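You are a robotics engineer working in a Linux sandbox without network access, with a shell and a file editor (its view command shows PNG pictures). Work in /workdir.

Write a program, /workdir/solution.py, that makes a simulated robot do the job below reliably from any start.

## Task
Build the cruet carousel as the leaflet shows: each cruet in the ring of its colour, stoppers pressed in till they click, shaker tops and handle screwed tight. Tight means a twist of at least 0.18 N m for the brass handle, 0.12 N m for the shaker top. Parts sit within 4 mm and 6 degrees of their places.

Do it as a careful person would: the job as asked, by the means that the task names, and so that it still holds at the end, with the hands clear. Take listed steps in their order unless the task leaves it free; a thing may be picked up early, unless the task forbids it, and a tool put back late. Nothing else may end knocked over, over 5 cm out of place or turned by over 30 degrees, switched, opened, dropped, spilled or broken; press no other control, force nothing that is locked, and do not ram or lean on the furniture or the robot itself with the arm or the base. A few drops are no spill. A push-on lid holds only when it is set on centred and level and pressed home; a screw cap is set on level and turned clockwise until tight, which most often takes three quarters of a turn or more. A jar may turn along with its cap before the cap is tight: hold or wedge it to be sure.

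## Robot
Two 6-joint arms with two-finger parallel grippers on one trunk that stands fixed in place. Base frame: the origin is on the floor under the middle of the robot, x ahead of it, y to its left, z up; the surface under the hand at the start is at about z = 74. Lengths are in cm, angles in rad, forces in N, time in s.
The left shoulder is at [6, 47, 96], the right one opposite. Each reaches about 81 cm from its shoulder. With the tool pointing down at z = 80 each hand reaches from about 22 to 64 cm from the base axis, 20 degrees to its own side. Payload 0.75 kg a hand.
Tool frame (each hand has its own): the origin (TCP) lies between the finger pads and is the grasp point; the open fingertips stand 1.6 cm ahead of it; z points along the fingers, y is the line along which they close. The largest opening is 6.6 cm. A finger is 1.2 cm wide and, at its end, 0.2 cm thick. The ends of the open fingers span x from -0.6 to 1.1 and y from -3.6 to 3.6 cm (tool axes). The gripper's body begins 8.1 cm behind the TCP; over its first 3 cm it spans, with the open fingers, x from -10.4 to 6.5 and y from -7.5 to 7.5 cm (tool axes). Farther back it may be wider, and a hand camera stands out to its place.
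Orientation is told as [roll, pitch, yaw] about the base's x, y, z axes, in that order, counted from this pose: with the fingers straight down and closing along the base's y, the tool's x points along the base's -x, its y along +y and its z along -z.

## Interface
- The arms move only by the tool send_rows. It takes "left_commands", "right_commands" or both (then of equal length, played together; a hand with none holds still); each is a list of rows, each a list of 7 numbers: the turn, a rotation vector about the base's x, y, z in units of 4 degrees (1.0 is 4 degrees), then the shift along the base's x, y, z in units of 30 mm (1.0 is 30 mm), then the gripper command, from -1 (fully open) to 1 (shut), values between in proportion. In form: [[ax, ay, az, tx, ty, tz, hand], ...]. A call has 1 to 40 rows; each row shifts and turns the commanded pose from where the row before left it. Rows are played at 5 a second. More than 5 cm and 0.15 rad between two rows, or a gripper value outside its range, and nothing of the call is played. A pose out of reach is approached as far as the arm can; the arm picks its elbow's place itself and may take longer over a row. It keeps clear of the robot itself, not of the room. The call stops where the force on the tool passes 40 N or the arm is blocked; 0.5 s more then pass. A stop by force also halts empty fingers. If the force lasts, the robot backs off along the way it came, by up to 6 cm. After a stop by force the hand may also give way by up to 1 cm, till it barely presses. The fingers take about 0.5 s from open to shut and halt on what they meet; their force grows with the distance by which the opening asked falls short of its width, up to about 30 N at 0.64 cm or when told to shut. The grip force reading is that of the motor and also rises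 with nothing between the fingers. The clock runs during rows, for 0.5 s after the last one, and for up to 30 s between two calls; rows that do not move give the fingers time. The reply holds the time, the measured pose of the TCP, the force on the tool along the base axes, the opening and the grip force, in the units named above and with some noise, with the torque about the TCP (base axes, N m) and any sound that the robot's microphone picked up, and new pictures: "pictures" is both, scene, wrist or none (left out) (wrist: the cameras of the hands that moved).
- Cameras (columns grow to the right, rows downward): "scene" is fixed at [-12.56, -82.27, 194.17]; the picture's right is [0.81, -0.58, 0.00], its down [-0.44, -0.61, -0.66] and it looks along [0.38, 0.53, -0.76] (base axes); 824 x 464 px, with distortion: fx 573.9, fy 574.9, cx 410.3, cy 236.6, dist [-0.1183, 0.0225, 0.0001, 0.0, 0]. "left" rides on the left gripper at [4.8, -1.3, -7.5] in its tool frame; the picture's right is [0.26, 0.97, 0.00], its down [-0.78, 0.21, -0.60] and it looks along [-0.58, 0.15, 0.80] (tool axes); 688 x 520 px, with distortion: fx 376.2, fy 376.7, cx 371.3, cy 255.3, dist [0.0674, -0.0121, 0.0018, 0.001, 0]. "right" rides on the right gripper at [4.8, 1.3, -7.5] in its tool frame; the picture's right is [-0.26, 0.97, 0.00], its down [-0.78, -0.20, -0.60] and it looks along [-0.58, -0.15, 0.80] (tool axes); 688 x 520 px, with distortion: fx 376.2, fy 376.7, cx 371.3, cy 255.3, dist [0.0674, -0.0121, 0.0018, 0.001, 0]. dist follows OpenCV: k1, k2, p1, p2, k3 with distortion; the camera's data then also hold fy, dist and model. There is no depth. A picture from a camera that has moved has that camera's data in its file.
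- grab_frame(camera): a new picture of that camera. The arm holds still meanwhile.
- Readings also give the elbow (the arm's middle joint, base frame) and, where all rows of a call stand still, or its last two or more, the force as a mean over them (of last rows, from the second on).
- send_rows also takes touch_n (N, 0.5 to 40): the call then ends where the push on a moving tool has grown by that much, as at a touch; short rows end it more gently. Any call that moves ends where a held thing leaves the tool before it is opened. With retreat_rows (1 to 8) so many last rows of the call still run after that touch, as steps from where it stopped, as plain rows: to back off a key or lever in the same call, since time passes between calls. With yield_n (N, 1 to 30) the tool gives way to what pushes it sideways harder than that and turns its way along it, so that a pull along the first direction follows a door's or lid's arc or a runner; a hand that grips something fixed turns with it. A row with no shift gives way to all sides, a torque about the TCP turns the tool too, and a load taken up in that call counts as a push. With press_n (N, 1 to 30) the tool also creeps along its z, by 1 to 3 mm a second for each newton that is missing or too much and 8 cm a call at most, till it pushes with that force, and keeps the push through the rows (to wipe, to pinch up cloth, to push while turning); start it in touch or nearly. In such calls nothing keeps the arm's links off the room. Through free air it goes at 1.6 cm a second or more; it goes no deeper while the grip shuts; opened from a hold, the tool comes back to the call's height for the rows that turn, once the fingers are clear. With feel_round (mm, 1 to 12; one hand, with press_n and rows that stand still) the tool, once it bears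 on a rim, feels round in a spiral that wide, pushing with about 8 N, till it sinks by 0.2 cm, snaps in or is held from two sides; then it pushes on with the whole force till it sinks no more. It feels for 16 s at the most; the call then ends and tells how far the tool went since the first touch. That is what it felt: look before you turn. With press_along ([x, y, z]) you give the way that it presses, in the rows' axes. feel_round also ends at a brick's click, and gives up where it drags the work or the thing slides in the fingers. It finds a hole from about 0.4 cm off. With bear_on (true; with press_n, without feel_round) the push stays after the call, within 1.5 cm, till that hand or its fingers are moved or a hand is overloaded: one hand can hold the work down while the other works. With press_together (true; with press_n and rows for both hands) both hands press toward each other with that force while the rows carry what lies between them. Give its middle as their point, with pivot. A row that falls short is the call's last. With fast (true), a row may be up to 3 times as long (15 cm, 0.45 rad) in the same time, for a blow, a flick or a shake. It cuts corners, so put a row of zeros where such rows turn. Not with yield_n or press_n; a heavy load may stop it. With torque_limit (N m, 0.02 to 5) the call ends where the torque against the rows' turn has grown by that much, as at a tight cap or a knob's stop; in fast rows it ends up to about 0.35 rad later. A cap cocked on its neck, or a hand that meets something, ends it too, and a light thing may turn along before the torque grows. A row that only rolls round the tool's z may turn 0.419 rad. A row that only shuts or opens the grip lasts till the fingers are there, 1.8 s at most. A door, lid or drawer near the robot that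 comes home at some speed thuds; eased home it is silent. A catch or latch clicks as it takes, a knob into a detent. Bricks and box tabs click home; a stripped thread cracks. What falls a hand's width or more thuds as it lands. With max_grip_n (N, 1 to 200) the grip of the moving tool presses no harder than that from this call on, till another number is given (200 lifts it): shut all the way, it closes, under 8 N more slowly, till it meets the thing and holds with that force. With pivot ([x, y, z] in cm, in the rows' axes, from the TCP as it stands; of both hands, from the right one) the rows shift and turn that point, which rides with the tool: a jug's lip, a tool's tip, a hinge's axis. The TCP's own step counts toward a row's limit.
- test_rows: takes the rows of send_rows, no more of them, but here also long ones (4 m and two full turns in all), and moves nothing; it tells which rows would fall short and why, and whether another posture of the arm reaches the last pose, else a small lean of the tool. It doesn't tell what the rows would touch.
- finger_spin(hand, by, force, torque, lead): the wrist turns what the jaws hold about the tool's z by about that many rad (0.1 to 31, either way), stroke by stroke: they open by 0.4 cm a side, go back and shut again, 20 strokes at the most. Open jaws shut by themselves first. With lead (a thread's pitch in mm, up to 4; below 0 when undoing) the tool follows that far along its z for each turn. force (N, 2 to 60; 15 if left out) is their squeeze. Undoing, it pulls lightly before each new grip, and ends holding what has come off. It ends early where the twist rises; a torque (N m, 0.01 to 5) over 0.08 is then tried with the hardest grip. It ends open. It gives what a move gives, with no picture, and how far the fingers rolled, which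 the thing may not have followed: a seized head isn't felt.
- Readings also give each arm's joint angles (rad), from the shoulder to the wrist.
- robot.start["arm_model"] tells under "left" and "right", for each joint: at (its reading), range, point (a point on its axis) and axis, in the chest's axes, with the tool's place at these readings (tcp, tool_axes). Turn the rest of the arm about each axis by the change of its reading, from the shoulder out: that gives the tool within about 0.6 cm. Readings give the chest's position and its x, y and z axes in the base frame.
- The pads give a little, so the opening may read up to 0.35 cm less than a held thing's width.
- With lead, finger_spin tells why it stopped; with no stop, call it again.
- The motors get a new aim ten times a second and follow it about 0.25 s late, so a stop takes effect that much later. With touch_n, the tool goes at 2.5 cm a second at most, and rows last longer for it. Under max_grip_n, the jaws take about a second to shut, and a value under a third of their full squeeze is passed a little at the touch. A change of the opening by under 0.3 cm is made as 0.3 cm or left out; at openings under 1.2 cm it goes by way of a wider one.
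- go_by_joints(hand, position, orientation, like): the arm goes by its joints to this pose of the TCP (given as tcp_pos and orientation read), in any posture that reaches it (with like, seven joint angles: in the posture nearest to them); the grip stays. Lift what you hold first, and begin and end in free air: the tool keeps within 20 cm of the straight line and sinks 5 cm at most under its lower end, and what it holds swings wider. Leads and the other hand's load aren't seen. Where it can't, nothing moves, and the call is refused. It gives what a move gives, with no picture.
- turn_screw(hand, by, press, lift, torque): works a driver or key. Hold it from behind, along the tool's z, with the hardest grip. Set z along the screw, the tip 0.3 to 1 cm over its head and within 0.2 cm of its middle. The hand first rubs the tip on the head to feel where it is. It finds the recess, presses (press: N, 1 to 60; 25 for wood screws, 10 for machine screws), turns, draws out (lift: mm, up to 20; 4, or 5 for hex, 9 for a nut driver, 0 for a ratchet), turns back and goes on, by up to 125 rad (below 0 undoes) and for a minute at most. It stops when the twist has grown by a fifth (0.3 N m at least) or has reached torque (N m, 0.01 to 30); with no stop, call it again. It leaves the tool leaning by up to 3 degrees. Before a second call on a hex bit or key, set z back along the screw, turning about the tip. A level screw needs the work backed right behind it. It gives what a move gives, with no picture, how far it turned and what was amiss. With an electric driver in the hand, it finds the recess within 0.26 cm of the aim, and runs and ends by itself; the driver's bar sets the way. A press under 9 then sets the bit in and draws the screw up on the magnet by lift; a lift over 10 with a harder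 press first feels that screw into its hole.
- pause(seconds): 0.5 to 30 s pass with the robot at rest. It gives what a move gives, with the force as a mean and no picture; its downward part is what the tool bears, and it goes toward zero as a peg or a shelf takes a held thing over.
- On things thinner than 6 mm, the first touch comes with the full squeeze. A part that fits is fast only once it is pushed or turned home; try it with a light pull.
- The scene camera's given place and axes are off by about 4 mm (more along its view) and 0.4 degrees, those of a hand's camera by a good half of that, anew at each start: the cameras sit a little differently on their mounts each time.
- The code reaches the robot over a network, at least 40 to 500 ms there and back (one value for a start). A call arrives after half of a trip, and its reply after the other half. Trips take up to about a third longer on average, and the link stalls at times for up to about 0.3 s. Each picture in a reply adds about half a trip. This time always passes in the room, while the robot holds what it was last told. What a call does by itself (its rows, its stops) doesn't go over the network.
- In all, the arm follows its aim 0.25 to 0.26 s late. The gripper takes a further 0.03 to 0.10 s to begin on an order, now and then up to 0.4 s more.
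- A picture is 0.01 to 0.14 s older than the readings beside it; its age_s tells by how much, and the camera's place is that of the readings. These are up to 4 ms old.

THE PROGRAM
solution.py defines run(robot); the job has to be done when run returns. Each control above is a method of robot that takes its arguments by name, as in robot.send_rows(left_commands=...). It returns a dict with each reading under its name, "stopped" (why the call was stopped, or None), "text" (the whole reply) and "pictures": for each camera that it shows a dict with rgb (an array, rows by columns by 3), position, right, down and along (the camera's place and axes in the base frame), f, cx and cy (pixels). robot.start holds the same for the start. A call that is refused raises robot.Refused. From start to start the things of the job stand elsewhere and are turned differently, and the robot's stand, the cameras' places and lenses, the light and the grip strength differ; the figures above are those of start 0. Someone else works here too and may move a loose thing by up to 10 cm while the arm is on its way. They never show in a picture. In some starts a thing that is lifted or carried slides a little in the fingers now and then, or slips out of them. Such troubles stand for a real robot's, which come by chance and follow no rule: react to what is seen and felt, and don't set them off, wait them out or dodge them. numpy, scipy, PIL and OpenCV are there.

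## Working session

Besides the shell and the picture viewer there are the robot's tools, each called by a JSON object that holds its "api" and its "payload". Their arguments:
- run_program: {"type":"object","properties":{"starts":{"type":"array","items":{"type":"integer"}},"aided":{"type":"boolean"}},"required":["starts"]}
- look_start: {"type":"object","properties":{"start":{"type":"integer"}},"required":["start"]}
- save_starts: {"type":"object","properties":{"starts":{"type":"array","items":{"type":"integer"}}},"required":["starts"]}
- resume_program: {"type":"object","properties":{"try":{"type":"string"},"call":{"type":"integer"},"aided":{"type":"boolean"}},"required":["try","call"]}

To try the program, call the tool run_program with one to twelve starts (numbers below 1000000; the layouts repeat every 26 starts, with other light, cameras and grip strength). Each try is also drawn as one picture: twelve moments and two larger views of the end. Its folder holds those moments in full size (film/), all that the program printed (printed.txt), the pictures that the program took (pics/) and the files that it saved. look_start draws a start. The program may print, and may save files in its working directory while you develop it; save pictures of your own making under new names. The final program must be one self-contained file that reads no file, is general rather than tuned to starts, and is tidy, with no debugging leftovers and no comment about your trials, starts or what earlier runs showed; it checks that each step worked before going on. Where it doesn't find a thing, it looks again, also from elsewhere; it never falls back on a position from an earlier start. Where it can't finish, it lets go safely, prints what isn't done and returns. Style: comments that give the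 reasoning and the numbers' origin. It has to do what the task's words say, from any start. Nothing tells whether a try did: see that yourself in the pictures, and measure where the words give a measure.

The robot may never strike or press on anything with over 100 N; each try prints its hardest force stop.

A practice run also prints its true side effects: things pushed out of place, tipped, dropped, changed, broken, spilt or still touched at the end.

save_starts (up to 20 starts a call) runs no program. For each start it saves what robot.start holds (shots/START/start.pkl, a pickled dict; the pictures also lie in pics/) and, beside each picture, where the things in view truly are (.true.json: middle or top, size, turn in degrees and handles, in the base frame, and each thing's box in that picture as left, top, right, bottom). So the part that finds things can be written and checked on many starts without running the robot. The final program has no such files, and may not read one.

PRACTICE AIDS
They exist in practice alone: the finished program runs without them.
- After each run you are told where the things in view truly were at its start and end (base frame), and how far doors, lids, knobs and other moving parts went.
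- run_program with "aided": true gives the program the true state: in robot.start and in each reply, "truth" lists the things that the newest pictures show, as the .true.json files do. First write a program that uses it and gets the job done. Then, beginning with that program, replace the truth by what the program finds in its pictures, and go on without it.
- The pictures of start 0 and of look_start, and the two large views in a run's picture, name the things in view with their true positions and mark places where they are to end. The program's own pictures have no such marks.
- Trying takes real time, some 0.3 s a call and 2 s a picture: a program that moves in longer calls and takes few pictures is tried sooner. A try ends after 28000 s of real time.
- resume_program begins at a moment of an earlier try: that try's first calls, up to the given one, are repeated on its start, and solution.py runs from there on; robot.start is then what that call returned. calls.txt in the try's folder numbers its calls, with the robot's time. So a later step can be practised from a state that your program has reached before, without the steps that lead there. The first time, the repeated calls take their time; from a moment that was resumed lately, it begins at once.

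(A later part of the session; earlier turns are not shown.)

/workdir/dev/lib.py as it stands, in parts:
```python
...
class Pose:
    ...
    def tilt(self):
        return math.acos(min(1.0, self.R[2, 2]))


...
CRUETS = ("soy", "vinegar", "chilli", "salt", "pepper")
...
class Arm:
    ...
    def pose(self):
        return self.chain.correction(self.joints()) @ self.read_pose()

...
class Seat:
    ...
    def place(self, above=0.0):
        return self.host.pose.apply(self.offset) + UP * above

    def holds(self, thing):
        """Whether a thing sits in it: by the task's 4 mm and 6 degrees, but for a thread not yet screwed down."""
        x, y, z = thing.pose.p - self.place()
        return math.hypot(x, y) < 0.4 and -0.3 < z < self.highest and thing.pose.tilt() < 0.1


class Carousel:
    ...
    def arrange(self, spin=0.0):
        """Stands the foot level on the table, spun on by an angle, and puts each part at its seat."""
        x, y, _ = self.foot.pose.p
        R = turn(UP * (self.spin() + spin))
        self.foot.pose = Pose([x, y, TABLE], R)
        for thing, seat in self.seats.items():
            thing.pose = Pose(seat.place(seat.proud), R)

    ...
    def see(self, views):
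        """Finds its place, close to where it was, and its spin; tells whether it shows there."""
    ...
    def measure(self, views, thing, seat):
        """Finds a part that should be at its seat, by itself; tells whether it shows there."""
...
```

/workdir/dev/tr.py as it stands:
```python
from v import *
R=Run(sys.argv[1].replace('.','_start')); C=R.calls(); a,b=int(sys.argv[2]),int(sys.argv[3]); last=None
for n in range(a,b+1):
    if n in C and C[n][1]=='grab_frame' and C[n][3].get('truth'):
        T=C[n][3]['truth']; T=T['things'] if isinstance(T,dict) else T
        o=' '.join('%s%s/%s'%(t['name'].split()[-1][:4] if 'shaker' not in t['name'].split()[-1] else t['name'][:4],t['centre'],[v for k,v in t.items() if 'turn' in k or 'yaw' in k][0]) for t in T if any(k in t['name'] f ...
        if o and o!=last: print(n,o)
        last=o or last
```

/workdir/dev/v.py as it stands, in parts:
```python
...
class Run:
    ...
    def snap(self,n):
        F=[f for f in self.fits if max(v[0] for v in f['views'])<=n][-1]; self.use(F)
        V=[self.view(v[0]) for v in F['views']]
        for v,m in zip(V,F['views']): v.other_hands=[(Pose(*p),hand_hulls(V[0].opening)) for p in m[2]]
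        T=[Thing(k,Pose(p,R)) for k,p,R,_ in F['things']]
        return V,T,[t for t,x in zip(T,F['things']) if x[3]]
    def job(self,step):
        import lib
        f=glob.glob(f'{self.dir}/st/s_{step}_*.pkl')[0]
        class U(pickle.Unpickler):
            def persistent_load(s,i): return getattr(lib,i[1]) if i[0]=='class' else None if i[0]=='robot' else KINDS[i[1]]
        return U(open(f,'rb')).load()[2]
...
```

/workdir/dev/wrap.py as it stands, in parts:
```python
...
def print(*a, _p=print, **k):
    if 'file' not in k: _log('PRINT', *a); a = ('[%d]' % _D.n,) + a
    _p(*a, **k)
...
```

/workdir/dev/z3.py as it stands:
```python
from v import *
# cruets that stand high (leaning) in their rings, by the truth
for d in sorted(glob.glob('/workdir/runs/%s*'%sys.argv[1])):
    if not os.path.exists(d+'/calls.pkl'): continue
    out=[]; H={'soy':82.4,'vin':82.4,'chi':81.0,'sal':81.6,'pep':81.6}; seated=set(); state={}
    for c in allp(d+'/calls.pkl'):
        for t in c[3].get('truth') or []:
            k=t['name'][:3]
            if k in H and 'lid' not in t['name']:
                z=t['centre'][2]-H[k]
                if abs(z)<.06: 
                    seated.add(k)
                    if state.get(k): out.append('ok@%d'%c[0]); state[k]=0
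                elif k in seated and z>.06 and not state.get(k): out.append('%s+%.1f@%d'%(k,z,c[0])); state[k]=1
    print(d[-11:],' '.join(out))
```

```bash
cd /workdir/dev; W=170 ./lg 032.55 680 760; python tr.py 032.55 680 790 pepper platter
```

```text
 680 1227.2 .approach R miss [-1.5 1.5 0.7] F [-6.7 -3. 2. ] z 77.13
 681 1228.6 .push R miss [0.2 2.6 2. ] F [-3.2 -1.8 4.8] z 76.33
 684 1232.4 == STEP 25 mount a stopper cpu 95 MB 300 min 35.7
 684 1232.4 >spin 2.28 0.50
 684 1232.4 >spin_stroke 2.28
 684 1232.4 <spin_stroke stroke(2.28 l pepper 2.28 [47.94 7.52 82.18]/0.00) 
 684 1232.4 >hover_over L pepper[48.28 7.43 78.58] [34] 5.60
 685 1238.6 .watch R[ 46.78 -12.16 94.92]/0.54
 688 1245.1 fit foot 0.09 plat 0.51 coll 0.41 hand 0.50 pepp 0.27 salt 0.47 chil 0.31 vine 0.51 soy 0.34 lid 0.44 stop 0.46 [0.2 0.3 0.4]
 688 1245.1 <hover_over [ 0.27 -0.41 0.04] 
 689 1248.4 .push L miss [1.9 0.5 0.5] F [-2.7 2.7 2.4] z 82.82
 690 1249.4 .push L miss [-1.9 0.6 -6.6] F [ 5.8 -5.5 1.2] z 82.32
 691 1250.9 .shut w 3.83 grip 32.1
 692 1259.2 .bear L miss [ 1.2 7.8 -0.9] F [-4. 6.8 4.8] n 34 f 6 w 3.83 tw -0.058
 697 1263.4 fit foot 0.04 plat 0.51 coll 0.45 hand 0.53 pepp 0.22 salt 0.32 chil 0.22 vine 0.35 soy 0.21 lid 0.52 stop 0.34 [-0.5 0.1 0.9]
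 697 1263.4 >mount stopper[ 44.34 -18.32 74.5 ] seat[37.37 -0.51 85.39] plan(2.25 r 0.00)
 697 1263.4 >pick stopper[ 44.34 -18.32 74.5 ] plan(2.25 r 0.00)
 699 1267.7 fit stop 0.71 [0.4 0.2 0. ]
 700 1270.5 .push R miss [-2.1 -1.3 -0.8] F [0.2 0.6 3.6] z 80.20
 701 1272.1 .push R miss [-0.5 -1.5 0.8] F [0. 0.3 2.7] z 77.70
 702 1273.2 .push R miss [-2. 0.6 -0.4] F [-4.9 -3.6 2.4] z 77.20
 703 1274.2 .shut w 2.06 grip 32.9
 704 1275.2 >insert R seat[37.37 -0.51 85.39] .
 705 1278.9 .watch L[ 37.19 19.07 100.43]/0.57
 707 1283.8 .approach R miss [3.3 2.9 0.4] F [-0.1 1.1 2.8] z 89.92
 709 1283.8 fit foot 0.00 plat 0.51 coll 0.53 hand 0.49 pepp 0.18 salt 0.38 chil 0.21 vine 0.56 soy 0.32 lid 0.43 stop 0.56 [-0.3 0.4 0.1]
 709 1283.8 fit stop 0.68 foot 0.00 plat 0.51 coll 0.46 hand 0.50 pepp 0.15 salt 0.46 chil 0.25 vine 0.54 soy 0.56 lid 0.53 stop 0.61 [-0.6 0.5 -0.3] [-0.1 0. 0. 
 709 1283.8 .look True hold [0.29 0.07 2.67] tilt 0.8 w 2.06
 710 1287.0 .approach R miss [-0.2 -2.3 1. ] F [-0.3 -1.3 1.9] z 89.22
 711 1288.8 .approach R miss [ 0.8 -0.6 1.5] F [1.5 0.7 1.8] z 89.22
 712 1290.7 .approach R miss [0.1 0.5 1.2] F [0.8 1.6 3.4] z 89.22
 713 1291.8 .push R miss [-2. -0.1 -2.5] F [1.2 1.8 1.4] z 88.37
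 714 1292.6 .push R miss [-0.4 1.2 1.9] F [ 2.9 6.3 10.7] z 87.82
 719 1296.2 fit foot 0.00 plat 0.53 coll 0.40 hand 0.44 pepp 0.16 salt 0.48 chil 0.28 vine 0.46 soy 0.37 lid 0.48 stop 0.50 stop 0.29 [-0.2 0. 0.5]
 719 1296.2 fit stop 0.69 [-0.5 -1.4 1. ]
 719 1296.2 .measure stopper True off [-0.5 -1.4 1.2] tilt 0.3
 719 1296.2 == STEP 26 fasten the stopper cpu 100 MB 300 min 37.9
 719 1296.2 >press stopper[37.25 -0.72 85.4 ]
 719 1296.2 >hover_over R stopper[37.25 -0.72 85.4 ] [[37.43 -0.42 89.58]/0.00] 4.00
 719 1296.2 .watch L[ 37.1 19.15 100.56]/0.57
 722 1298.4 fit foot 0.00 plat 0.53 coll 0.36 hand 0.49 pepp 0.16 salt 0.47 chil 0.28 vine 0.42 soy 0.44 lid 0.50 stop 0.48 stop 0.25 [-0.3 -0.3 0.2]
 722 1298.4 fit stop 0.65 [-0.6 -1.6 0.5]
 722 1298.4 .measure stopper True off [-0.6 -1.6 1.1] tilt 0.3
 722 1298.4 <hover_over [ 0.01 -0.18 0.04] 
 723 1300.7 .shut w 0.00 grip 23.1
 724 1302.5 .approach R miss [-0.3 -2.7 1.7] F [0.8 0. 2.6] z 90.02
 725 1304.3 .approach R miss [-0.3 -0.2 0.8] F [1.8 0.4 2.4] z 90.02
 726 1305.9 .bear R miss [-1.3 -0.5 -1.3] F [ 2.7 5.6 17.1] n 1 f 10 w 0.00 tw 0.013
 727 1307.5 .bear R miss [-1.2 -2. -1.4] F [ 0.3 1.9 20.5] n 1 f 15 w 0.00 tw 0.017
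 728 1309.3 !! heard: snap
 728 1309.3 .bear R miss [-0.9 -2.5 -2.3] F [ 4.3 6.3 26.5] n 1 f 20 w 0.00 tw 0.070
 730 1311.5 == STEP 27 mount a top cpu 101 MB 300 min 38.4
 730 1311.5 >spin 1.51 0.50
 730 1311.5 >spin_stroke 1.51
 730 1311.5 <spin_stroke stroke(1.51 l salt 1.51 [44.48 10.39 82.18]/0.00) 
 730 1311.5 >hover_over L salt[44.17 10.21 78.58] [23] 5.60
 731 1317.2 .watch R[37.15 -8.03 96.27]/0.56
 734 1322.8 fit foot 0.00 plat 0.44 coll 0.36 hand 0.49 pepp 0.16 salt 0.50 chil 0.28 vine 0.42 soy 0.29 lid 0.52 stop 0.64 stop 0.18 [-0.2 0.2 -0.3]
 734 1322.8 <hover_over [-0.14 0.37 -0.01] 
 735 1326.2 .push L miss [-2. -0.8 0.4] F [ 1.4 -1. 2.6] z 82.77
 736 1327.3 .push L miss [0.8 1.4 0.5] F [-1.3 -0.2 2.3] z 82.27
 737 1328.8 .shut w 3.83 grip 32.9
 738 1334.8 .bear L miss [-0.4 3.3 0.4] F [-5.6 5.2 9.2] n 23 f 6 w 3.83 tw -0.030
 743 1339.0 fit foot 0.00 plat 0.51 coll 0.36 hand 0.44 pepp 0.15 salt 0.47 chil 0.18 vine 0.46 soy 0.24 lid 0.52 stop 0.55 stop 0.19 [ 0.4 -0.5 0.9]
 743 1339.0 >mount top[ 42.04 -26.55 74.5 ] seat[38.31 -1.37 83.32] plan(2.16 r 0.00)
 743 1339.0 >pick top[ 42.04 -26.55 74.5 ] plan(2.16 r 0.00)
 745 1342.7 fit top 0.53 [ 0.1 -0.2 0. ]
 746 1346.1 .push R miss [0.1 0.4 0.6] F [1.4 0.7 3.1] z 78.90
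 747 1347.5 .push R miss [-0.4 -2.2 -0.9] F [0.6 0.1 1.8] z 76.90
 748 1348.5 .push R miss [-1.8 0.8 -0.8] F [-5. -2.2 4.8] z 76.40
 749 1349.6 .shut w 3.29 grip 33.4
 750 1350.6 >insert R seat[38.31 -1.37 83.32] .
 751 1358.7 .watch L[38.29 17.96 98.8 ]/0.51
 753 1364.2 .approach R miss [3.2 0.8 1.4] F [2.1 1. 2. ] z 87.49
 755 1364.2 fit foot 0.00 plat 0.51 coll 0.37 hand 0.53 pepp 0.23 salt 0.33 chil 0.19 vine 0.42 soy 0.35 lid 0.50 stop 0.37 stop 0.44 [-0.3 -0.2 0.2]
 755 1364.2 fit top 0.60 foot 0.00 plat 0.51 coll 0.39 hand 0.53 pepp 0.23 salt 0.32 chil 0.19 vine 0.47 soy 0.36 lid 0.52 stop 0.40 stop 0.45 [-0.8 -0.2 0.8] [-0.1 
 755 1364.2 .look True hold [0.32 0.06 1.68] tilt 1.3 w 3.29
 756 1367.5 .approach R miss [-0.1 -1.2 0.3] F [0.2 2.4 3.2] z 86.67
 757 1369.3 .approach R miss [-0.5 -0.1 0.5] F [0.7 0.1 2.5] z 86.67
 758 1370.3 .push R miss [3. 1.1 6.8] F [ 5.3 7.3 11.9] z 85.82
 759 1372.5 .approach R miss [-0.3 0.4 -2.7] F [-3.9 -5.3 -0.3] z 87.32
687 plat[42.9, 3.7, 79.2]/9.0 pepp[49.1, 6.8, 81.6]/-4.0
696 plat[43.0, 3.7, 79.2]/130.0 pepp[37.3, 7.2, 82.0]/128.0
718 plat[43.0, 3.6, 79.2]/130.0 pepp[37.3, 7.2, 82.0]/127.0
733 plat[42.9, 3.7, 79.2]/132.0 pepp[37.2, 7.0, 81.9]/129.0
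742 plat[43.0, 3.7, 79.2]/-146.0 pepp[38.9, -1.6, 81.9]/-149.0
760 plat[43.0, 3.7, 79.2]/-146.0 pepp[39.0, -1.6, 81.9]/-148.0
765 plat[43.0, 3.7, 79.2]/-148.0 pepp[38.8, -1.4, 81.9]/-150.0
779 plat[43.0, 3.6, 79.2]/-147.0 pepp[38.9, -1.6, 81.9]/-149.0
784 plat[43.0, 3.7, 79.2]/-147.0 pepp[38.9, -1.5, 81.9]/-149.0
789 plat[43.0, 3.6, 79.2]/-147.0 pepp[38.7, -1.6, 81.6]/-150.0
```

```bash
cd /workdir/dev; cat v.py | head -80; cat mock.py
```

```text
from tools import *
def allp(f):
    out=[]
    with open(f,'rb') as h:
        while True:
            try: out.append(pickle.load(h))
            except EOFError: return out
class Run:
    def __init__(self,name):
        self.dir=glob.glob(f'/workdir/runs/{name}')[0]; self.s=int(self.dir.split('start')[1])
        self.meta={d['n']:d for d in allp(self.dir+'/views.pkl')}; self.fits=allp(self.dir+'/fits.pkl') if os.path.exists(self.dir+'/fits.pkl') else []
        self.st=start_of(self.s%26); self.C={h:Chain(self.st,h) for h in('left','right')}
        if self.fits: self.use(self.fits[0])
    def calls(self): return {c[0]:c for c in allp(self.dir+'/calls.pkl')}
    def use(self,F):
        for h,c in self.C.items(): c.errors,c.white=F['arms'][h]
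    def view(self,n):
        d=self.meta[n]; R=d['read'][1]; f=sorted(glob.glob(self.dir+'/pics/*.png'),key=lambda x:int(os.path.basename(x).split('_')[0]))[-len(self.meta):][list(self.meta).index(n)]
        assert d['side'] in f; rgb=cv2.imread(f)[:,:,::-1]
        pic=dict(rgb=rgb,position=d['read'][0],right=R[:,0],down=R[:,1],along=R[:,2],f=d['focal'][0],fy=d['focal'][1],cx=d['centre'][0],cy=d['centre'][1],dist=d['dist'])
        v=View(pic,self.C[d['side']],d['q'],Pose(*d['tool']),d['opening']); v.h=d['side']; v.n=n; return v
    def snap(self,n):
        F=[f for f in self.fits if max(v[0] for v in f['views'])<=n][-1]; self.use(F)
        V=[self.view(v[0]) for v in F['views']]
        for v,m in zip(V,F['views']): v.other_hands=[(Pose(*p),hand_hulls(V[0].opening)) for p in m[2]]
        T=[Thing(k,Pose(p,R)) for k,p,R,_ in F['things']]
        return V,T,[t for t,x in zip(T,F['things']) if x[3]]
    def job(self,step):
        import lib
        f=glob.glob(f'{self.dir}/st/s_{step}_*.pkl')[0]
        class U(pickle.Unpickler):
            def persistent_load(s,i): return getattr(lib,i[1]) if i[0]=='class' else None if i[0]=='robot' else KINDS[i[1]]
        return U(open(f,'rb')).load()[2]
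if __name__=='__main__':
    ims=[]; half=float(sys.argv[1])
    for a in sys.argv[2:]:
        name,ns=a.split(':'); R=Run(name.replace('.','_start'))
        for n in map(int,ns.split(',')):
            V,T,L=R.snap(n)
            for v in V[:2]:
                for things in ((),T):
                    im=zoom(v,L[0].middle(),half,320,things) if half else (overlay(v,T) if things else None)
                    if im is not None: cv2.putText(im,f'{name}:{v.n}{v.h[0]}',(3,12),0,.45,(0,255,255),1); ims.append(im)
    cv2.imwrite('/workdir/v/a.png',mont(ims,4 if half else 2))
# the whole job on a kinematic stand-in without pictures: finds crashes and planning dead ends
from v import *
import lib,traceback
class Mock:
    class Refused(Exception): pass
    def __init__(s,J):
        s.J=J; s.r=J.bench.link.reply; s.cmd={a.side:a.read_pose() for a in J.bench.arms}; s.width=2; s.calls=0; s.pics=0; s.rows=0; s.tw=0
    def send_rows(s,**k):
        s.calls+=1; text=''
        for a in s.J.bench.arms:
            rows=k.get(a.side+'_commands')
            if not rows: continue
            assert 1<=len(rows)<=40; s.rows+=len(rows)
            for w in np.array(rows):
                assert np.linalg.norm(w[3:6]*3)<5 and np.linalg.norm(np.radians(w[:3]*4))<.15 and abs(w[6])<=1,w
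                s.cmd[a.side]=s.cmd[a.side].moved(np.r_[w[3:6]*3,np.radians(w[:3]*4)])
            P=a.chain.frames(a.aim)[0] if a.aim is not None and getattr(a,'bearing_at',None) is None else a.bearing_at or s.cmd[a.side]
            q=a.chain.solve(P,a.bend); s.r[a.side+'_tcp_pos']=list(P.p); s.r[a.side+'_orientation']=list(Rotation.from_matrix(P.R@TOOL_DOWN.T).as_euler('xyz'))
            s.r[a.side+'_joint angles']=list(np.insert(q,2,0)); g=rows[-1][6]
            s.r[a.side+'_grip_width']=s.width if g==1 else (1-g)*3.3
            s.r[a.side+'_ft_torque']=[0,0,s.tw]
        return dict(stopped=None,text=s.text)
    def go_by_joints(s,hand,position,orientation,like):
        a=[a for a in s.J.bench.arms if a.side==hand][0]; s.calls+=1; a.aim=np.array(like)[Chain.JOINTS]
        s.r[hand+'_tcp_pos'],s.r[hand+'_orientation'],s.r[hand+'_joint angles']=position,orientation,like; s.cmd[hand]=a.read_pose()
        assert np.linalg.norm(a.chain.frames(a.aim)[0].twist_to(a.read_pose()))<1e-3
        return dict(stopped=None,text='')
    text=''
    def grab_frame(s,camera):
        s.pics+=1
        return dict(stopped=None,text='',pictures={camera:dict(rgb=np.zeros((8,8,3),np.uint8),position=[0,0,100],right=[1,0,0],down=[0,1,0],along=[0,0,1],f=376,cx=4,cy=4)})
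lib.fit=lambda loose,*a,**k:{t:.6 for g,_ in loose for t in g}
lib.scan=lambda *a,**k:None; lib.find_spin=lambda *a,**k:None; lib.best_twist=lambda t,tw,*a:(np.zeros(6),.5); lib.showing_through=lambda *a:0
Carousel.count_rings=lambda *a:None; Scout.looks_right=lambda *a:True
def rr(s,v): s.rings=list(np.random.default_rng(1).permutation(CRUETS)); s.rings=[str(x) for x in s.rings]
Carousel.read_rings=rr; Scout.find=lambda s,k:None
co,be,pr=Hands.close_on,Arm.bear,Turner.press
def close_on(s,arm,kind,goal,force): M.width=GRIPS[kind][0]-.15; return co(s,arm,kind,goal,force)
def bear(s,poses,force,**k):
    s.bearing_at=s.chain.frames(s.must_reach(poses[-1]))[0]
    loose=[(t,x) for t,x in M.J.carousel.seats.items() if x.loose]
    if loose:
        t,x=loose[0]; end={'handle':33,'top':9.4}.get(t.kind,99); M.tw=.06+(.25 if x.turned>end-.5 else 0)+(.2 if x.turned>end else 0)
        M.text='heard: snap' if t.kind=='stopper' and -force[2]>14 else ''
    r=be(s,poses,force,**k); M.text=''; s.bearing_at=None; return r
Hands.close_on,Arm.bear=close_on,bear
def note(cls,name,f):
    o=getattr(cls,name)
    def g(s,*a,**k):
        r=o(s,*a,**k); OUT.append(f(r,*a)); return r
    setattr(cls,name,g)
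lean=lambda R: math.acos(np.clip(-R[2,2],-1,1))
note(Hands,'mount',lambda r,t,s,p:'%s%s%.2f%s'%(t.kind[:3],p.arm.side[0].upper(),lean(p.grip.R),'' if p.opening>=open_for(t.kind) else '<%.1f m%.1f>'%((p.opening-GRIPS[t.kind][0])/2,p.merit)))
note(Hands,'set_up',lambda r,t:'(setup %s)'%t.kind)
note(Turner,'spin_stroke',lambda r,a:'(spin %.1f/%.1f)'%(r.angle,a))
note(Turner,'screw_stroke',lambda r,a:'[%s%.1f/%.1f]'%(r.arm and r.arm.side[0].upper(),-r.angle,lean(r.start.R) if r.arm else 9))
note(Turner,'hold_shaker',lambda r,t:(a:=M.J.bench.holder) and '{%s %s yaw%.0f in%.2f}'%(a.side[0].upper(),t.pose.p[:2].round(),math.degrees(math.atan2(a.pose().R[1,2],a.pose().R[0,2])),a.pose().R[:,2]@unit((M.J.carousel.foot.pose.p-t.pose.p)*[1,1,0])))
note(Turner,'press',lambda r,a:'press'); note(Turner,'drag',lambda r,a:'drag%s'%a[:2])
note(Bench,'watch',lambda r,*a:'' if M.J.bench.observer else 'NOWATCH')
def rewall(J):
    b=J.bench; F=b.fixtures; old=(F[:,2]==.5)&(F[:,3]==75.25)
    if old.any():
        b.fixtures=F[~old]
        for t in b.trays: b.add_fixtures(t.border(0.4,0.25)[0],0.35,75.25)
if __name__=='__main__':
  for name in sys.argv[1:]:
    R=Run(name.replace('.','_start')); J=R.job(1); J.bench.holder=None; rewall(J); M=J.bench.link.robot=Mock(J); OUT=[]; t0=time.process_time()
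    lib.print=lambda *a:OUT.append('\n   !%s'%a)
    for a in J.bench.arms: a.bearing_at=None
    lib.Job=lambda r:J
    try: run(None)
    except Exception: OUT.append(traceback.format_exc())
    lib.Job=Job
    print(name,'cpu %.0f calls %d rows %d pics %d'%(time.process_time()-t0,M.calls,M.rows,M.pics),' '.join(filter(None,OUT)),flush=True)
```

```bash
cd /workdir/dev; python z3.py 029_start36 | cut -c1-600; cat z1.py | head -30; cat z2.py; grep -h -A6 "<spin_stroke stroke" ../runs/032_*/log.txt | head -0; python - <<'E'
import re,glob
for f in sorted(glob.glob('/workdir/runs/03[0-2]_*/log.txt')):
    L=open(f).read().splitlines(); out=[]
    for i,l in enumerate(L):
        if '<spin_stroke stroke' in l and 'None' not in l:
            kind=l.split()[5]; last=None
            for m in L[i+1:i+25]:
                if '.push' in m: last=re.search(r'miss \[(.*?)\]',m).group(1).split()
                if '.bear' in m:
                    e=re.search(r'miss \[(.*?)\]',m).group(1).split()
                    out.append('%s%s %s>%s(%.0f)'%(l.split()[4],kind[:3],last[2],e[2],(float(e[0])**2+float(e[1])**2)**.5)); break
    print(f[14:25],' | '.join(out))
E
```

```text
029_start36 sal+0.1@559 ok@561 sal+0.1@660 pep+0.2@660 ok@662 ok@662 soy+0.1@701 pep+0.9@701 ok@703 ok@715 pep+6.0@741 ok@751 chi+0.2@785 sal+0.2@785 ok@788 ok@788 sal+0.1@798 ok@800 pep+0.1@836 ok@837 pep+0.2@848 ok@849 vin+0.2@858 chi+0.2@858 soy+0.1@859 ok@862 sal+0.1@864 ok@866 ok@866 ok@866 pep+0.2@866 ok@867 soy+0.1@876 vin+0.2@876 chi+0.2@876 pep+0.1@876 ok@882 ok@882 ok@882 soy+0.1@926 vin+0.1@926 ok@928 ok@928 sal+0.3@941 ok@942 soy+0.2@951 vin+0.2@951 ok@955 ok@955 sal+0.2@955 ok@956 soy+0.1@965 vin+0.1@965 ok@973 ok@973 sal+0.2@973 ok@974 soy+0.2@983 vin+0.2@983 ok@987 ok@987 soy+0.
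import re,glob,sys,numpy as np
for d in sorted(glob.glob('/workdir/runs/%s*'%sys.argv[1])):
    L=open(d+'/log.txt').read().splitlines(); out=[]; hold=[]
    for i,l in enumerate(L):
        if '<hover_over' in l:
            sh=np.array(re.search(r'\[(.*)\]',l).group(1).split(),float); P=[]
            for m in L[i+1:i+8]:
                if '.push' in m: P.append(np.array(re.search(r'miss \[(.*?)\]',m).group(1).split(),float))
                else: break
            if P and (np.linalg.norm(sh[:2])>.55 or max(np.linalg.norm(p[:2]) for p in P)>4): out.append('%s sh %.1f miss %s'%(l.split()[0],np.linalg.norm(sh[:2])*10,' '.join('%.1f'%np.linalg.norm(p[:2]) for p in P)))
        if 'HOLD' in l:
            m=next(m for m in L[i:] if '.measure top' in m); P=[re.search(r'miss (\[.*?\])',x).group(1) for x in L[i-5:i+1] if 'miss' in x and 'bend' not in x]
            hold.append('   HOLD %s %s -> %s'%(l.split()[0],' '.join(P),m.split('measure top')[1]))
    print(d[-7:],' | '.join(out)); print('\n'.join(hold))
from v import *
ims=[]
for d in sorted(glob.glob('/workdir/runs/%s*'%sys.argv[1])):
    R=Run(os.path.basename(d)); V,T,L=R.snap(10**6)
    foot=[t for t in T if t.kind=='foot'][0]
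    for v in V[:2]:
        im=zoom(v,foot.pose.p+UP*7,12,320,()); cv2.putText(im,f'{R.s}:{v.n}',(3,12),0,.45,(0,255,255),1); ims.append(im)
cv2.imwrite('/workdir/v/a.png',mont(ims,4))
031_start0/ rpla -0.4>-0.4(3) | rpla -0.4>-1.2(3)
031_start11 lpla 0.8>0.9(1)
031_start13 
031_start14 
031_start18 lpla -0.6>-1.(1)
031_start20 rpla 0.9>0.5(1)
031_start5/ lsal 1.>-0.4(7) | rpla -3.6>-1.9(1) | rpep 1.1>1.3(4)
031_start9/ 
032_start55 rsal -5.5>-5.4(5) | lpep 0.7>0.2(4) | lsoy -1.8>0.5(7) | lpep -6.6>-0.9(8) | lsal 0.5>0.4(3) | lchi 0.2>-0.4(5)
032_start57 rcag -0.8>1.(0) | rsal -4.6>-4.9(3) | rsal -4.7>-3.5(4) | rpep -2.5>-2.9(4) | lsal -0.2>-1.1(4)
032_start59 lcag -0.8>4.3(1) | rsal 0.5>-0.1(4) | rvin -1.1>-0.6(2) | rpep -2.2>-1.3(2) | rpep -1.7>-2.3(7)
032_start60 lcag -1.9>-0.2(2) | rsal -2.2>-2.3(3) | rvin -0.>0.3(4) | lpep 0.8>0.6(2) | rpep -0.1>-0.6(3)
032_start61 rcag -1.6>1.2(1) | rcag -0.8>1.3(1) | rchi -6.8>-5.1(4) | rvin -2.4>-3.(3) | rpep 1.>0.6(2) | rsal -2.1>-2.1(3)
032_start62 rsal -0.>0.1(2) | lpep 1.2>1.1(8) | lpep 0.6>-0.9(4) | rpep -0.3>-0.6(3)
032_start63 lcag 0.2>4.5(1) | lsal 0.2>-1.4(1) | lpep -3.>-3.2(4) | lpep -4.>-2.(10) | lsal -1.2>-0.8(4) | lsal 0.1>-0.8(2)
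032_start64 rcag -1.6>2.1(2) | rsoy 1.3>1.7(3) | rpep -4.6>-2.8(1) | rpep -0.7>-1.6(3) | rpep -0.8>-0.3(4) | rpep -1.3>-1.(5)
032_start66 rcag -0.3>4.3(1) | rcag -0.6>4.5(1) | rsoy -1.>-0.4(2) | rsoy -0.9>-0.8(3) | rpep 0.3>-0.6(0) | rpep 0.1>-0.5(3) | rpep -0.9>-0.2(5)
032_start71 lcag -3.2>-0.8(1) | rchi -4.5>-4.2(2) | rchi -2.5>-2.1(4) | rpep -2.4>-2.1(3) | rpep -2.>-2.7(3) | rpep -1.5>-2.8(1)
```

```bash
cd /workdir/dev; cat > z4.py <<'E'
from v import *
import lib
from multiprocessing import Pool
def one(a):
    name,n=a; R=Run(name); V,T,L=R.snap(n)
    for F in [f for f in R.fits if max(v[0] for v in f['views'])<=n][::-1][:12]:
        pass
    steps=sorted(int(os.path.basename(f).split('_')[1]) for f in glob.glob(R.dir+'/st/s_*') if int(os.path.basename(f).split('_')[2])<=n+3)
    J=R.job(steps[-1]); C=J.carousel
    foot=[t for t in T if t.kind=='foot'][0]; C.foot.pose=foot.pose
    for a in J.bench.arms: a.held=None
    C.see(V); out=[]
    for t,s in C.seats.items():
        if t.kind in CRUETS:
            c=time.process_time(); ok=C.measure(V,t,s)
            out.append('%s %d %s %.1f%s(%.0fs)'%(t.kind[:3],ok,np.round(10*(t.pose.p-s.place()),0).astype(int),math.degrees(t.pose.tilt()),'' if s.holds(t) else ' NO',time.process_time()-c)); C.arrange()
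    return '%s %d v%d '%(name[-2:],n,len(V))+' | '.join(out)
jobs=[('032_start55',n) for n in (697,719,734,743)]
for d in sorted(glob.glob('/workdir/runs/032_*')):
    R=Run(os.path.basename(d)); ns=sorted({max(v[0] for v in f['views']) for f in R.fits if len(f['views'])==3 and any(k=='top' and p[2]>80 for k,p,_,_ in f['things'])})
    jobs+=[(os.path.basename(d),n) for n in ns[-2:]]
with Pool(4) as p:
    for r in p.imap(one,jobs): print(r,flush=True)
E
nproc; time python z4.py
```

```text
2
55 697 v2 pep 0 [-1  1  5] 0.6 NO(2s) | sal 1 [1 0 2] 0.7(0s) | chi 1 [0 1 5] 0.8(1s) | vin 1 [0 0 1] 0.5(0s) | soy 1 [ 0 -1  1] 0.2(0s)
55 719 v2 pep 1 [-4  1  3] 12.6 NO(2s) | sal 1 [1 0 0] 0.3(0s) | chi 1 [1 0 4] 0.8(0s) | vin 1 [0 0 0] 0.9(0s) | soy 1 [0 1 1] 1.3(0s)
55 734 v2 pep 1 [-1  4  0] 9.9 NO(1s) | sal 1 [1 0 0] 0.1(0s) | chi 1 [1 0 3] 0.3(0s) | vin 1 [ 0  0 -1] 0.5(0s) | soy 1 [0 1 0] 1.4(0s)
55 743 v2 pep 0 [0 0 9] 1.0 NO(1s) | sal 1 [0 0 1] 0.7(0s) | chi 1 [0 1 4] 0.7(0s) | vin 1 [1 0 0] 0.8(0s) | soy 1 [1 0 0] 0.8(0s)
55 864 v3 pep 1 [0 0 0] 0.5(0s) | sal 1 [-1  1 -1] 0.0(0s) | chi 1 [0 1 3] 0.1(0s) | vin 1 [1 1 0] 0.4(0s) | soy 1 [ 0 -1 -1] 0.8(0s)
55 965 v3 pep 1 [ 0  0 -2] 0.8(2s) | sal 1 [0 0 3] 0.7(2s) | chi 1 [-1  0  2] 1.3(0s) | vin 1 [0 1 0] 0.3(0s) | soy 1 [0 0 0] 0.5(0s)
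57 1004 v3 pep 1 [ 0 -1  0] 0.3(0s) | sal 1 [0 0 2] 0.1(0s) | soy 1 [-1  0  1] 0.4(0s) | chi 1 [0 0 4] 0.4(0s) | vin 1 [0 0 1] 0.1(0s)
57 1116 v3 pep 0 [-1 -1  6] 2.2 NO(2s) | sal 1 [1 1 0] 0.4(0s) | soy 1 [0 0 2] 0.4(0s) | chi 1 [1 1 3] 0.6(0s) | vin 1 [0 0 0] 0.5(0s)
59 764 v3 pep 1 [0 0 0] 1.0(0s) | sal 1 [0 1 0] 0.2(0s) | soy 1 [ 0  0 11] 0.8 NO(0s) | chi 1 [2 0 2] 2.3(0s) | vin 1 [ 0 -1  0] 0.3(0s)
59 877 v3 pep 1 [-1 -1  0] 0.5(0s) | sal 1 [-1  1  2] 0.5(2s) | soy 1 [-1  0  1] 0.1(0s) | chi 1 [0 0 4] 0.8(0s) | vin 1 [2 1 0] 1.1(0s)
60 898 v3 pep 1 [0 0 0] 0.9(0s) | sal 1 [-1  1  0] 0.3(0s) | soy 1 [0 0 0] 0.4(0s) | chi 1 [1 0 3] 0.2(0s) | vin 1 [-1 -1  0] 0.2(0s)
60 1002 v3 pep 1 [ 0 -1  1] 0.8(2s) | sal 1 [ 0 -1  0] 0.7(2s) | soy 1 [ 1  0 -1] 0.4(0s) | chi 1 [0 1 2] 1.3(0s) | vin 1 [0 0 0] 0.2(0s)
61 1111 v3 sal 1 [0 0 1] 0.7(0s) | pep 1 [0 0 1] 0.5(0s) | chi 1 [0 0 5] 0.1 NO(0s) | soy 1 [1 0 1] 0.2(0s) | vin 1 [0 0 1] 0.2(0s)
61 1150 v3 sal 0 [1 0 7] 0.5 NO(2s) | pep 1 [ 0 -1  1] 0.7(2s) | chi 1 [0 0 5] 0.0 NO(0s) | soy 1 [ 0 -1  2] 0.1(0s) | vin 1 [0 0 1] 0.4(0s)
62 835 v3 pep 1 [0 0 0] 0.8(0s) | sal 1 [-1  0  0] 0.2(0s) | soy 1 [-1 -1  0] 0.2(0s) | chi 1 [0 1 4] 0.3(0s) | vin 1 [1 0 0] 0.3(0s)
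62 937 v3 pep 1 [ 0  0 -1] 0.3(0s) | sal 0 [-6  8 -1] 18.7 NO(2s) | soy 1 [ 1 -1  0] 0.4(0s) | chi 1 [-1  1  3] 0.6(0s) | vin 1 [0 0 0] 0.7(0s)
63 808 v3 sal 1 [-1  1 -1] 0.1(0s) | pep 1 [0 0 0] 0.5(0s) | soy 1 [ 0  0 -1] 0.6(0s) | vin 1 [ 1 -1  0] 0.3(0s) | chi 1 [ 0 -1  2] 3.4(0s)
63 914 v3 sal 0 [-3  8 -1] 15.5 NO(2s) | pep 1 [ 0  0 -1] 0.4(2s) | soy 1 [0 0 1] 0.3(0s) | vin 1 [ 0 -1  1] 0.3(0s) | chi 1 [-1  1  4] 0.4(0s)
64 807 v3 pep 1 [ 0 -1  0] 1.5(0s) | sal 1 [0 0 0] 0.3(0s) | chi 1 [1 0 2] 0.9(0s) | soy 1 [ 1 -1 -1] 1.8(0s) | vin 1 [-1  1  1] 0.5(0s)
64 930 v3 pep 1 [ 0 -1 -1] 0.7(0s) | sal 1 [0 0 2] 0.2(2s) | chi 1 [0 0 4] 0.8(0s) | soy 1 [-1 -1  1] 0.7(2s) | vin 1 [1 0 0] 0.5(0s)
66 894 v3 pep 1 [ 0 -1  2] 0.5(0s) | sal 1 [0 1 1] 0.6(0s) | chi 1 [0 0 4] 0.9(0s) | soy 1 [-1  0  1] 0.2(0s) | vin 1 [0 0 1] 0.3(0s)
66 1008 v3 pep 1 [-1  1  0] 0.4(0s) | sal 0 [0 0 3] 0.4(2s) | chi 1 [-1  0  6] 0.6 NO(0s) | soy 1 [0 0 0] 0.3(0s) | vin 1 [0 1 0] 0.4(0s)
71 990 v3 pep 1 [-1  0  0] 0.5(0s) | sal 1 [-2  0  1] 3.7(2s) | chi 1 [0 1 3] 0.4(0s) | soy 1 [-1  0  1] 0.1(0s) | vin 1 [ 0 -1  0] 0.8(0s)
71 1040 v3 pep 1 [ 0 -1  0] 0.7(0s) | sal 1 [-1  0  3] 0.8(2s) | chi 1 [0 0 4] 0.9(0s) | soy 1 [-1 -1  0] 0.4(0s) | vin 1 [2 0 0] 0.5(0s)
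real	0m48.158s
user	1m29.302s
sys	0m2.592s
```

```bash
cd /workdir/dev; sed -e "s/if t.kind in CRUETS:/if t.kind in ('top','stopper','lid'):/" -e "s/for n in ns\[-2:\]/for n in ns[-4:]/" -e "s/Pool(4)/Pool(2)/" -e "s/^jobs=.*/jobs=[]/" z4.py > z5.py; time python z5.py; grep -n "def upright" -A8 ../src/d_shape.py
```

```text
55 864 v3 lid 1 [ 0  1 -1] 0.1(0s) | sto 1 [1 0 0] 0.8(0s) | sto 1 [ 1 -1  0] 1.3(0s) | top 1 [0 0 2] 0.5(0s)
55 965 v3 lid 1 [0 1 0] 0.2(0s) | sto 1 [0 1 0] 0.2(0s) | sto 1 [ 1  1 -1] 0.7(0s) | top 1 [ 1 -1 -1] 0.6(0s) | top 1 [0 0 1] 0.5(0s)
57 1004 v3 lid 1 [0 0 0] 0.5(0s) | sto 1 [1 0 0] 0.6(0s) | sto 1 [0 0 0] 0.5(0s) | top 1 [-1 -1  2] 2.3(0s)
57 1116 v3 lid 1 [0 0 0] 0.2(0s) | sto 1 [0 0 0] 0.9(0s) | sto 1 [0 0 1] 0.3(0s) | top 1 [-1 -1  3] 0.1(0s) | top 1 [-1  0  0] 2.0(0s)
59 764 v3 lid 1 [1 0 0] 0.2(0s) | sto 1 [ 0 -1  0] 0.6(0s) | sto 1 [0 0 1] 0.7(0s) | top 1 [-1  0  0] 1.9(0s)
59 877 v3 lid 1 [0 1 0] 0.2(0s) | sto 1 [1 0 0] 0.7(0s) | sto 1 [0 0 0] 0.5(0s) | top 1 [-1  0  0] 1.8(0s) | top 1 [-1 -1  2] 3.2(0s)
60 898 v3 lid 1 [1 0 0] 0.2(0s) | sto 1 [0 0 0] 0.8(0s) | sto 1 [-1  1  1] 0.4(0s) | top 1 [0 0 1] 1.7(0s)
60 1002 v3 lid 1 [-1  1 -1] 0.1(0s) | sto 1 [1 0 1] 1.5(0s) | sto 1 [ 0 -1  0] 1.5(0s) | top 1 [-1  0  1] 0.4(0s) | top 1 [0 0 1] 2.2(0s)
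61 956 v3 lid 1 [1 0 0] 0.3(0s) | sto 1 [ 0 -1  0] 0.2(0s) | sto 1 [ 0 -1  1] 0.5(0s) | top 1 [ 1 -1  1] 1.7(0s)
61 1008 v3 lid 1 [1 0 0] 0.3(0s) | sto 1 [ 0 -1  0] 0.4(0s) | sto 1 [ 0 -1  1] 0.6(0s) | top 1 [0 0 2] 1.7(0s)
61 1111 v3 lid 1 [0 0 1] 0.5(0s) | sto 1 [0 0 1] 1.3(0s) | sto 1 [0 0 1] 0.4(0s) | top 1 [ 0 -1  3] 1.4(0s) | top 1 [0 0 0] 1.1(0s)
61 1150 v3 lid 1 [0 0 1] 0.7(0s) | sto 1 [0 0 1] 1.5(0s) | sto 1 [0 0 1] 0.3(0s) | top 1 [0 0 1] 2.1(0s) | top 1 [0 0 1] 1.9(0s)
62 835 v3 lid 1 [1 1 0] 0.1(0s) | sto 1 [1 0 0] 0.9(0s) | sto 1 [ 0 -1  0] 1.2(0s) | top 1 [1 0 1] 1.6(0s)
62 937 v3 lid 1 [0 0 0] 0.2(0s) | sto 1 [-1  0  0] 0.2(0s) | sto 1 [ 1 -1  0] 0.7(0s) | top 1 [ 0 -1  1] 0.8(0s) | top 1 [1 1 2] 2.7(0s)
63 808 v3 lid 1 [ 0  2 -1] 0.1(0s) | sto 1 [ 1 -1  0] 0.6(0s) | sto 1 [2 0 0] 1.1(0s) | top 1 [0 0 1] 1.0(0s)
63 914 v3 lid 1 [0 0 0] 0.1(0s) | sto 1 [0 0 2] 0.6(0s) | sto 1 [1 0 0] 1.3(0s) | top 1 [ 1 -1  1] 0.8(0s) | top 1 [1 0 0] 1.5(0s)
64 807 v3 lid 1 [ 0 -1 -1] 0.1(0s) | sto 1 [0 0 1] 0.5(0s) | sto 1 [-1  0  1] 0.1(0s) | top 1 [0 0 1] 1.3(0s)
64 930 v3 lid 1 [0 0 0] 0.6(0s) | sto 1 [0 0 0] 1.0(0s) | sto 1 [-1 -1  1] 0.1(0s) | top 1 [-1 -1 -1] 0.8(0s) | top 1 [ 0  1 -1] 0.4(0s)
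66 894 v3 lid 1 [ 1 -1  0] 0.4(0s) | sto 1 [1 1 0] 0.6(0s) | sto 1 [0 0 1] 0.4(0s) | top 1 [1 0 0] 1.5(0s)
66 1008 v3 lid 1 [0 0 2] 0.4(0s) | sto 1 [0 1 0] 1.3(0s) | sto 1 [0 0 0] 0.9(0s) | top 1 [0 0 1] 1.7(0s) | top 1 [0 0 0] 1.7(0s)
71 886 v3 lid 1 [-1  0  1] 0.5(0s) | sto 1 [1 0 0] 1.1(0s) | sto 1 [ 0  0 -1] 0.2(0s) | top 1 [-1 -2  2] 2.7(0s)
71 990 v3 lid 1 [ 1  1 -1] 0.3(0s) | sto 1 [0 0 0] 0.4(0s) | sto 1 [-1  0  1] 0.3(0s) | top 1 [-2 -2  3] 0.6(0s) | top 1 [-1  0  1] 1.4(0s)
71 1040 v3 lid 1 [-1  0  1] 0.6(0s) | sto 1 [1 0 0] 1.2(0s) | sto 1 [ 0 -1 -1] 0.4(0s) | top 1 [-1 -2  2] 2.6(0s) | top 1 [ 0 -1  0] 2.0(0s)
114:    def upright(self):
115-        return self.pose.tilt() < 0.35
116-
117-    def inverted(self):
118-        return self.pose.tilt() > math.pi - 0.35
119-
120-    def away(self, point):
121-        """The level distance of its middle from a point, or from many."""
122-        return np.linalg.norm(np.asarray(point)[..., :2] - self.middle()[:2], axis=-1)
real	0m27.184s
user	0m48.961s
sys	0m0.665s
```

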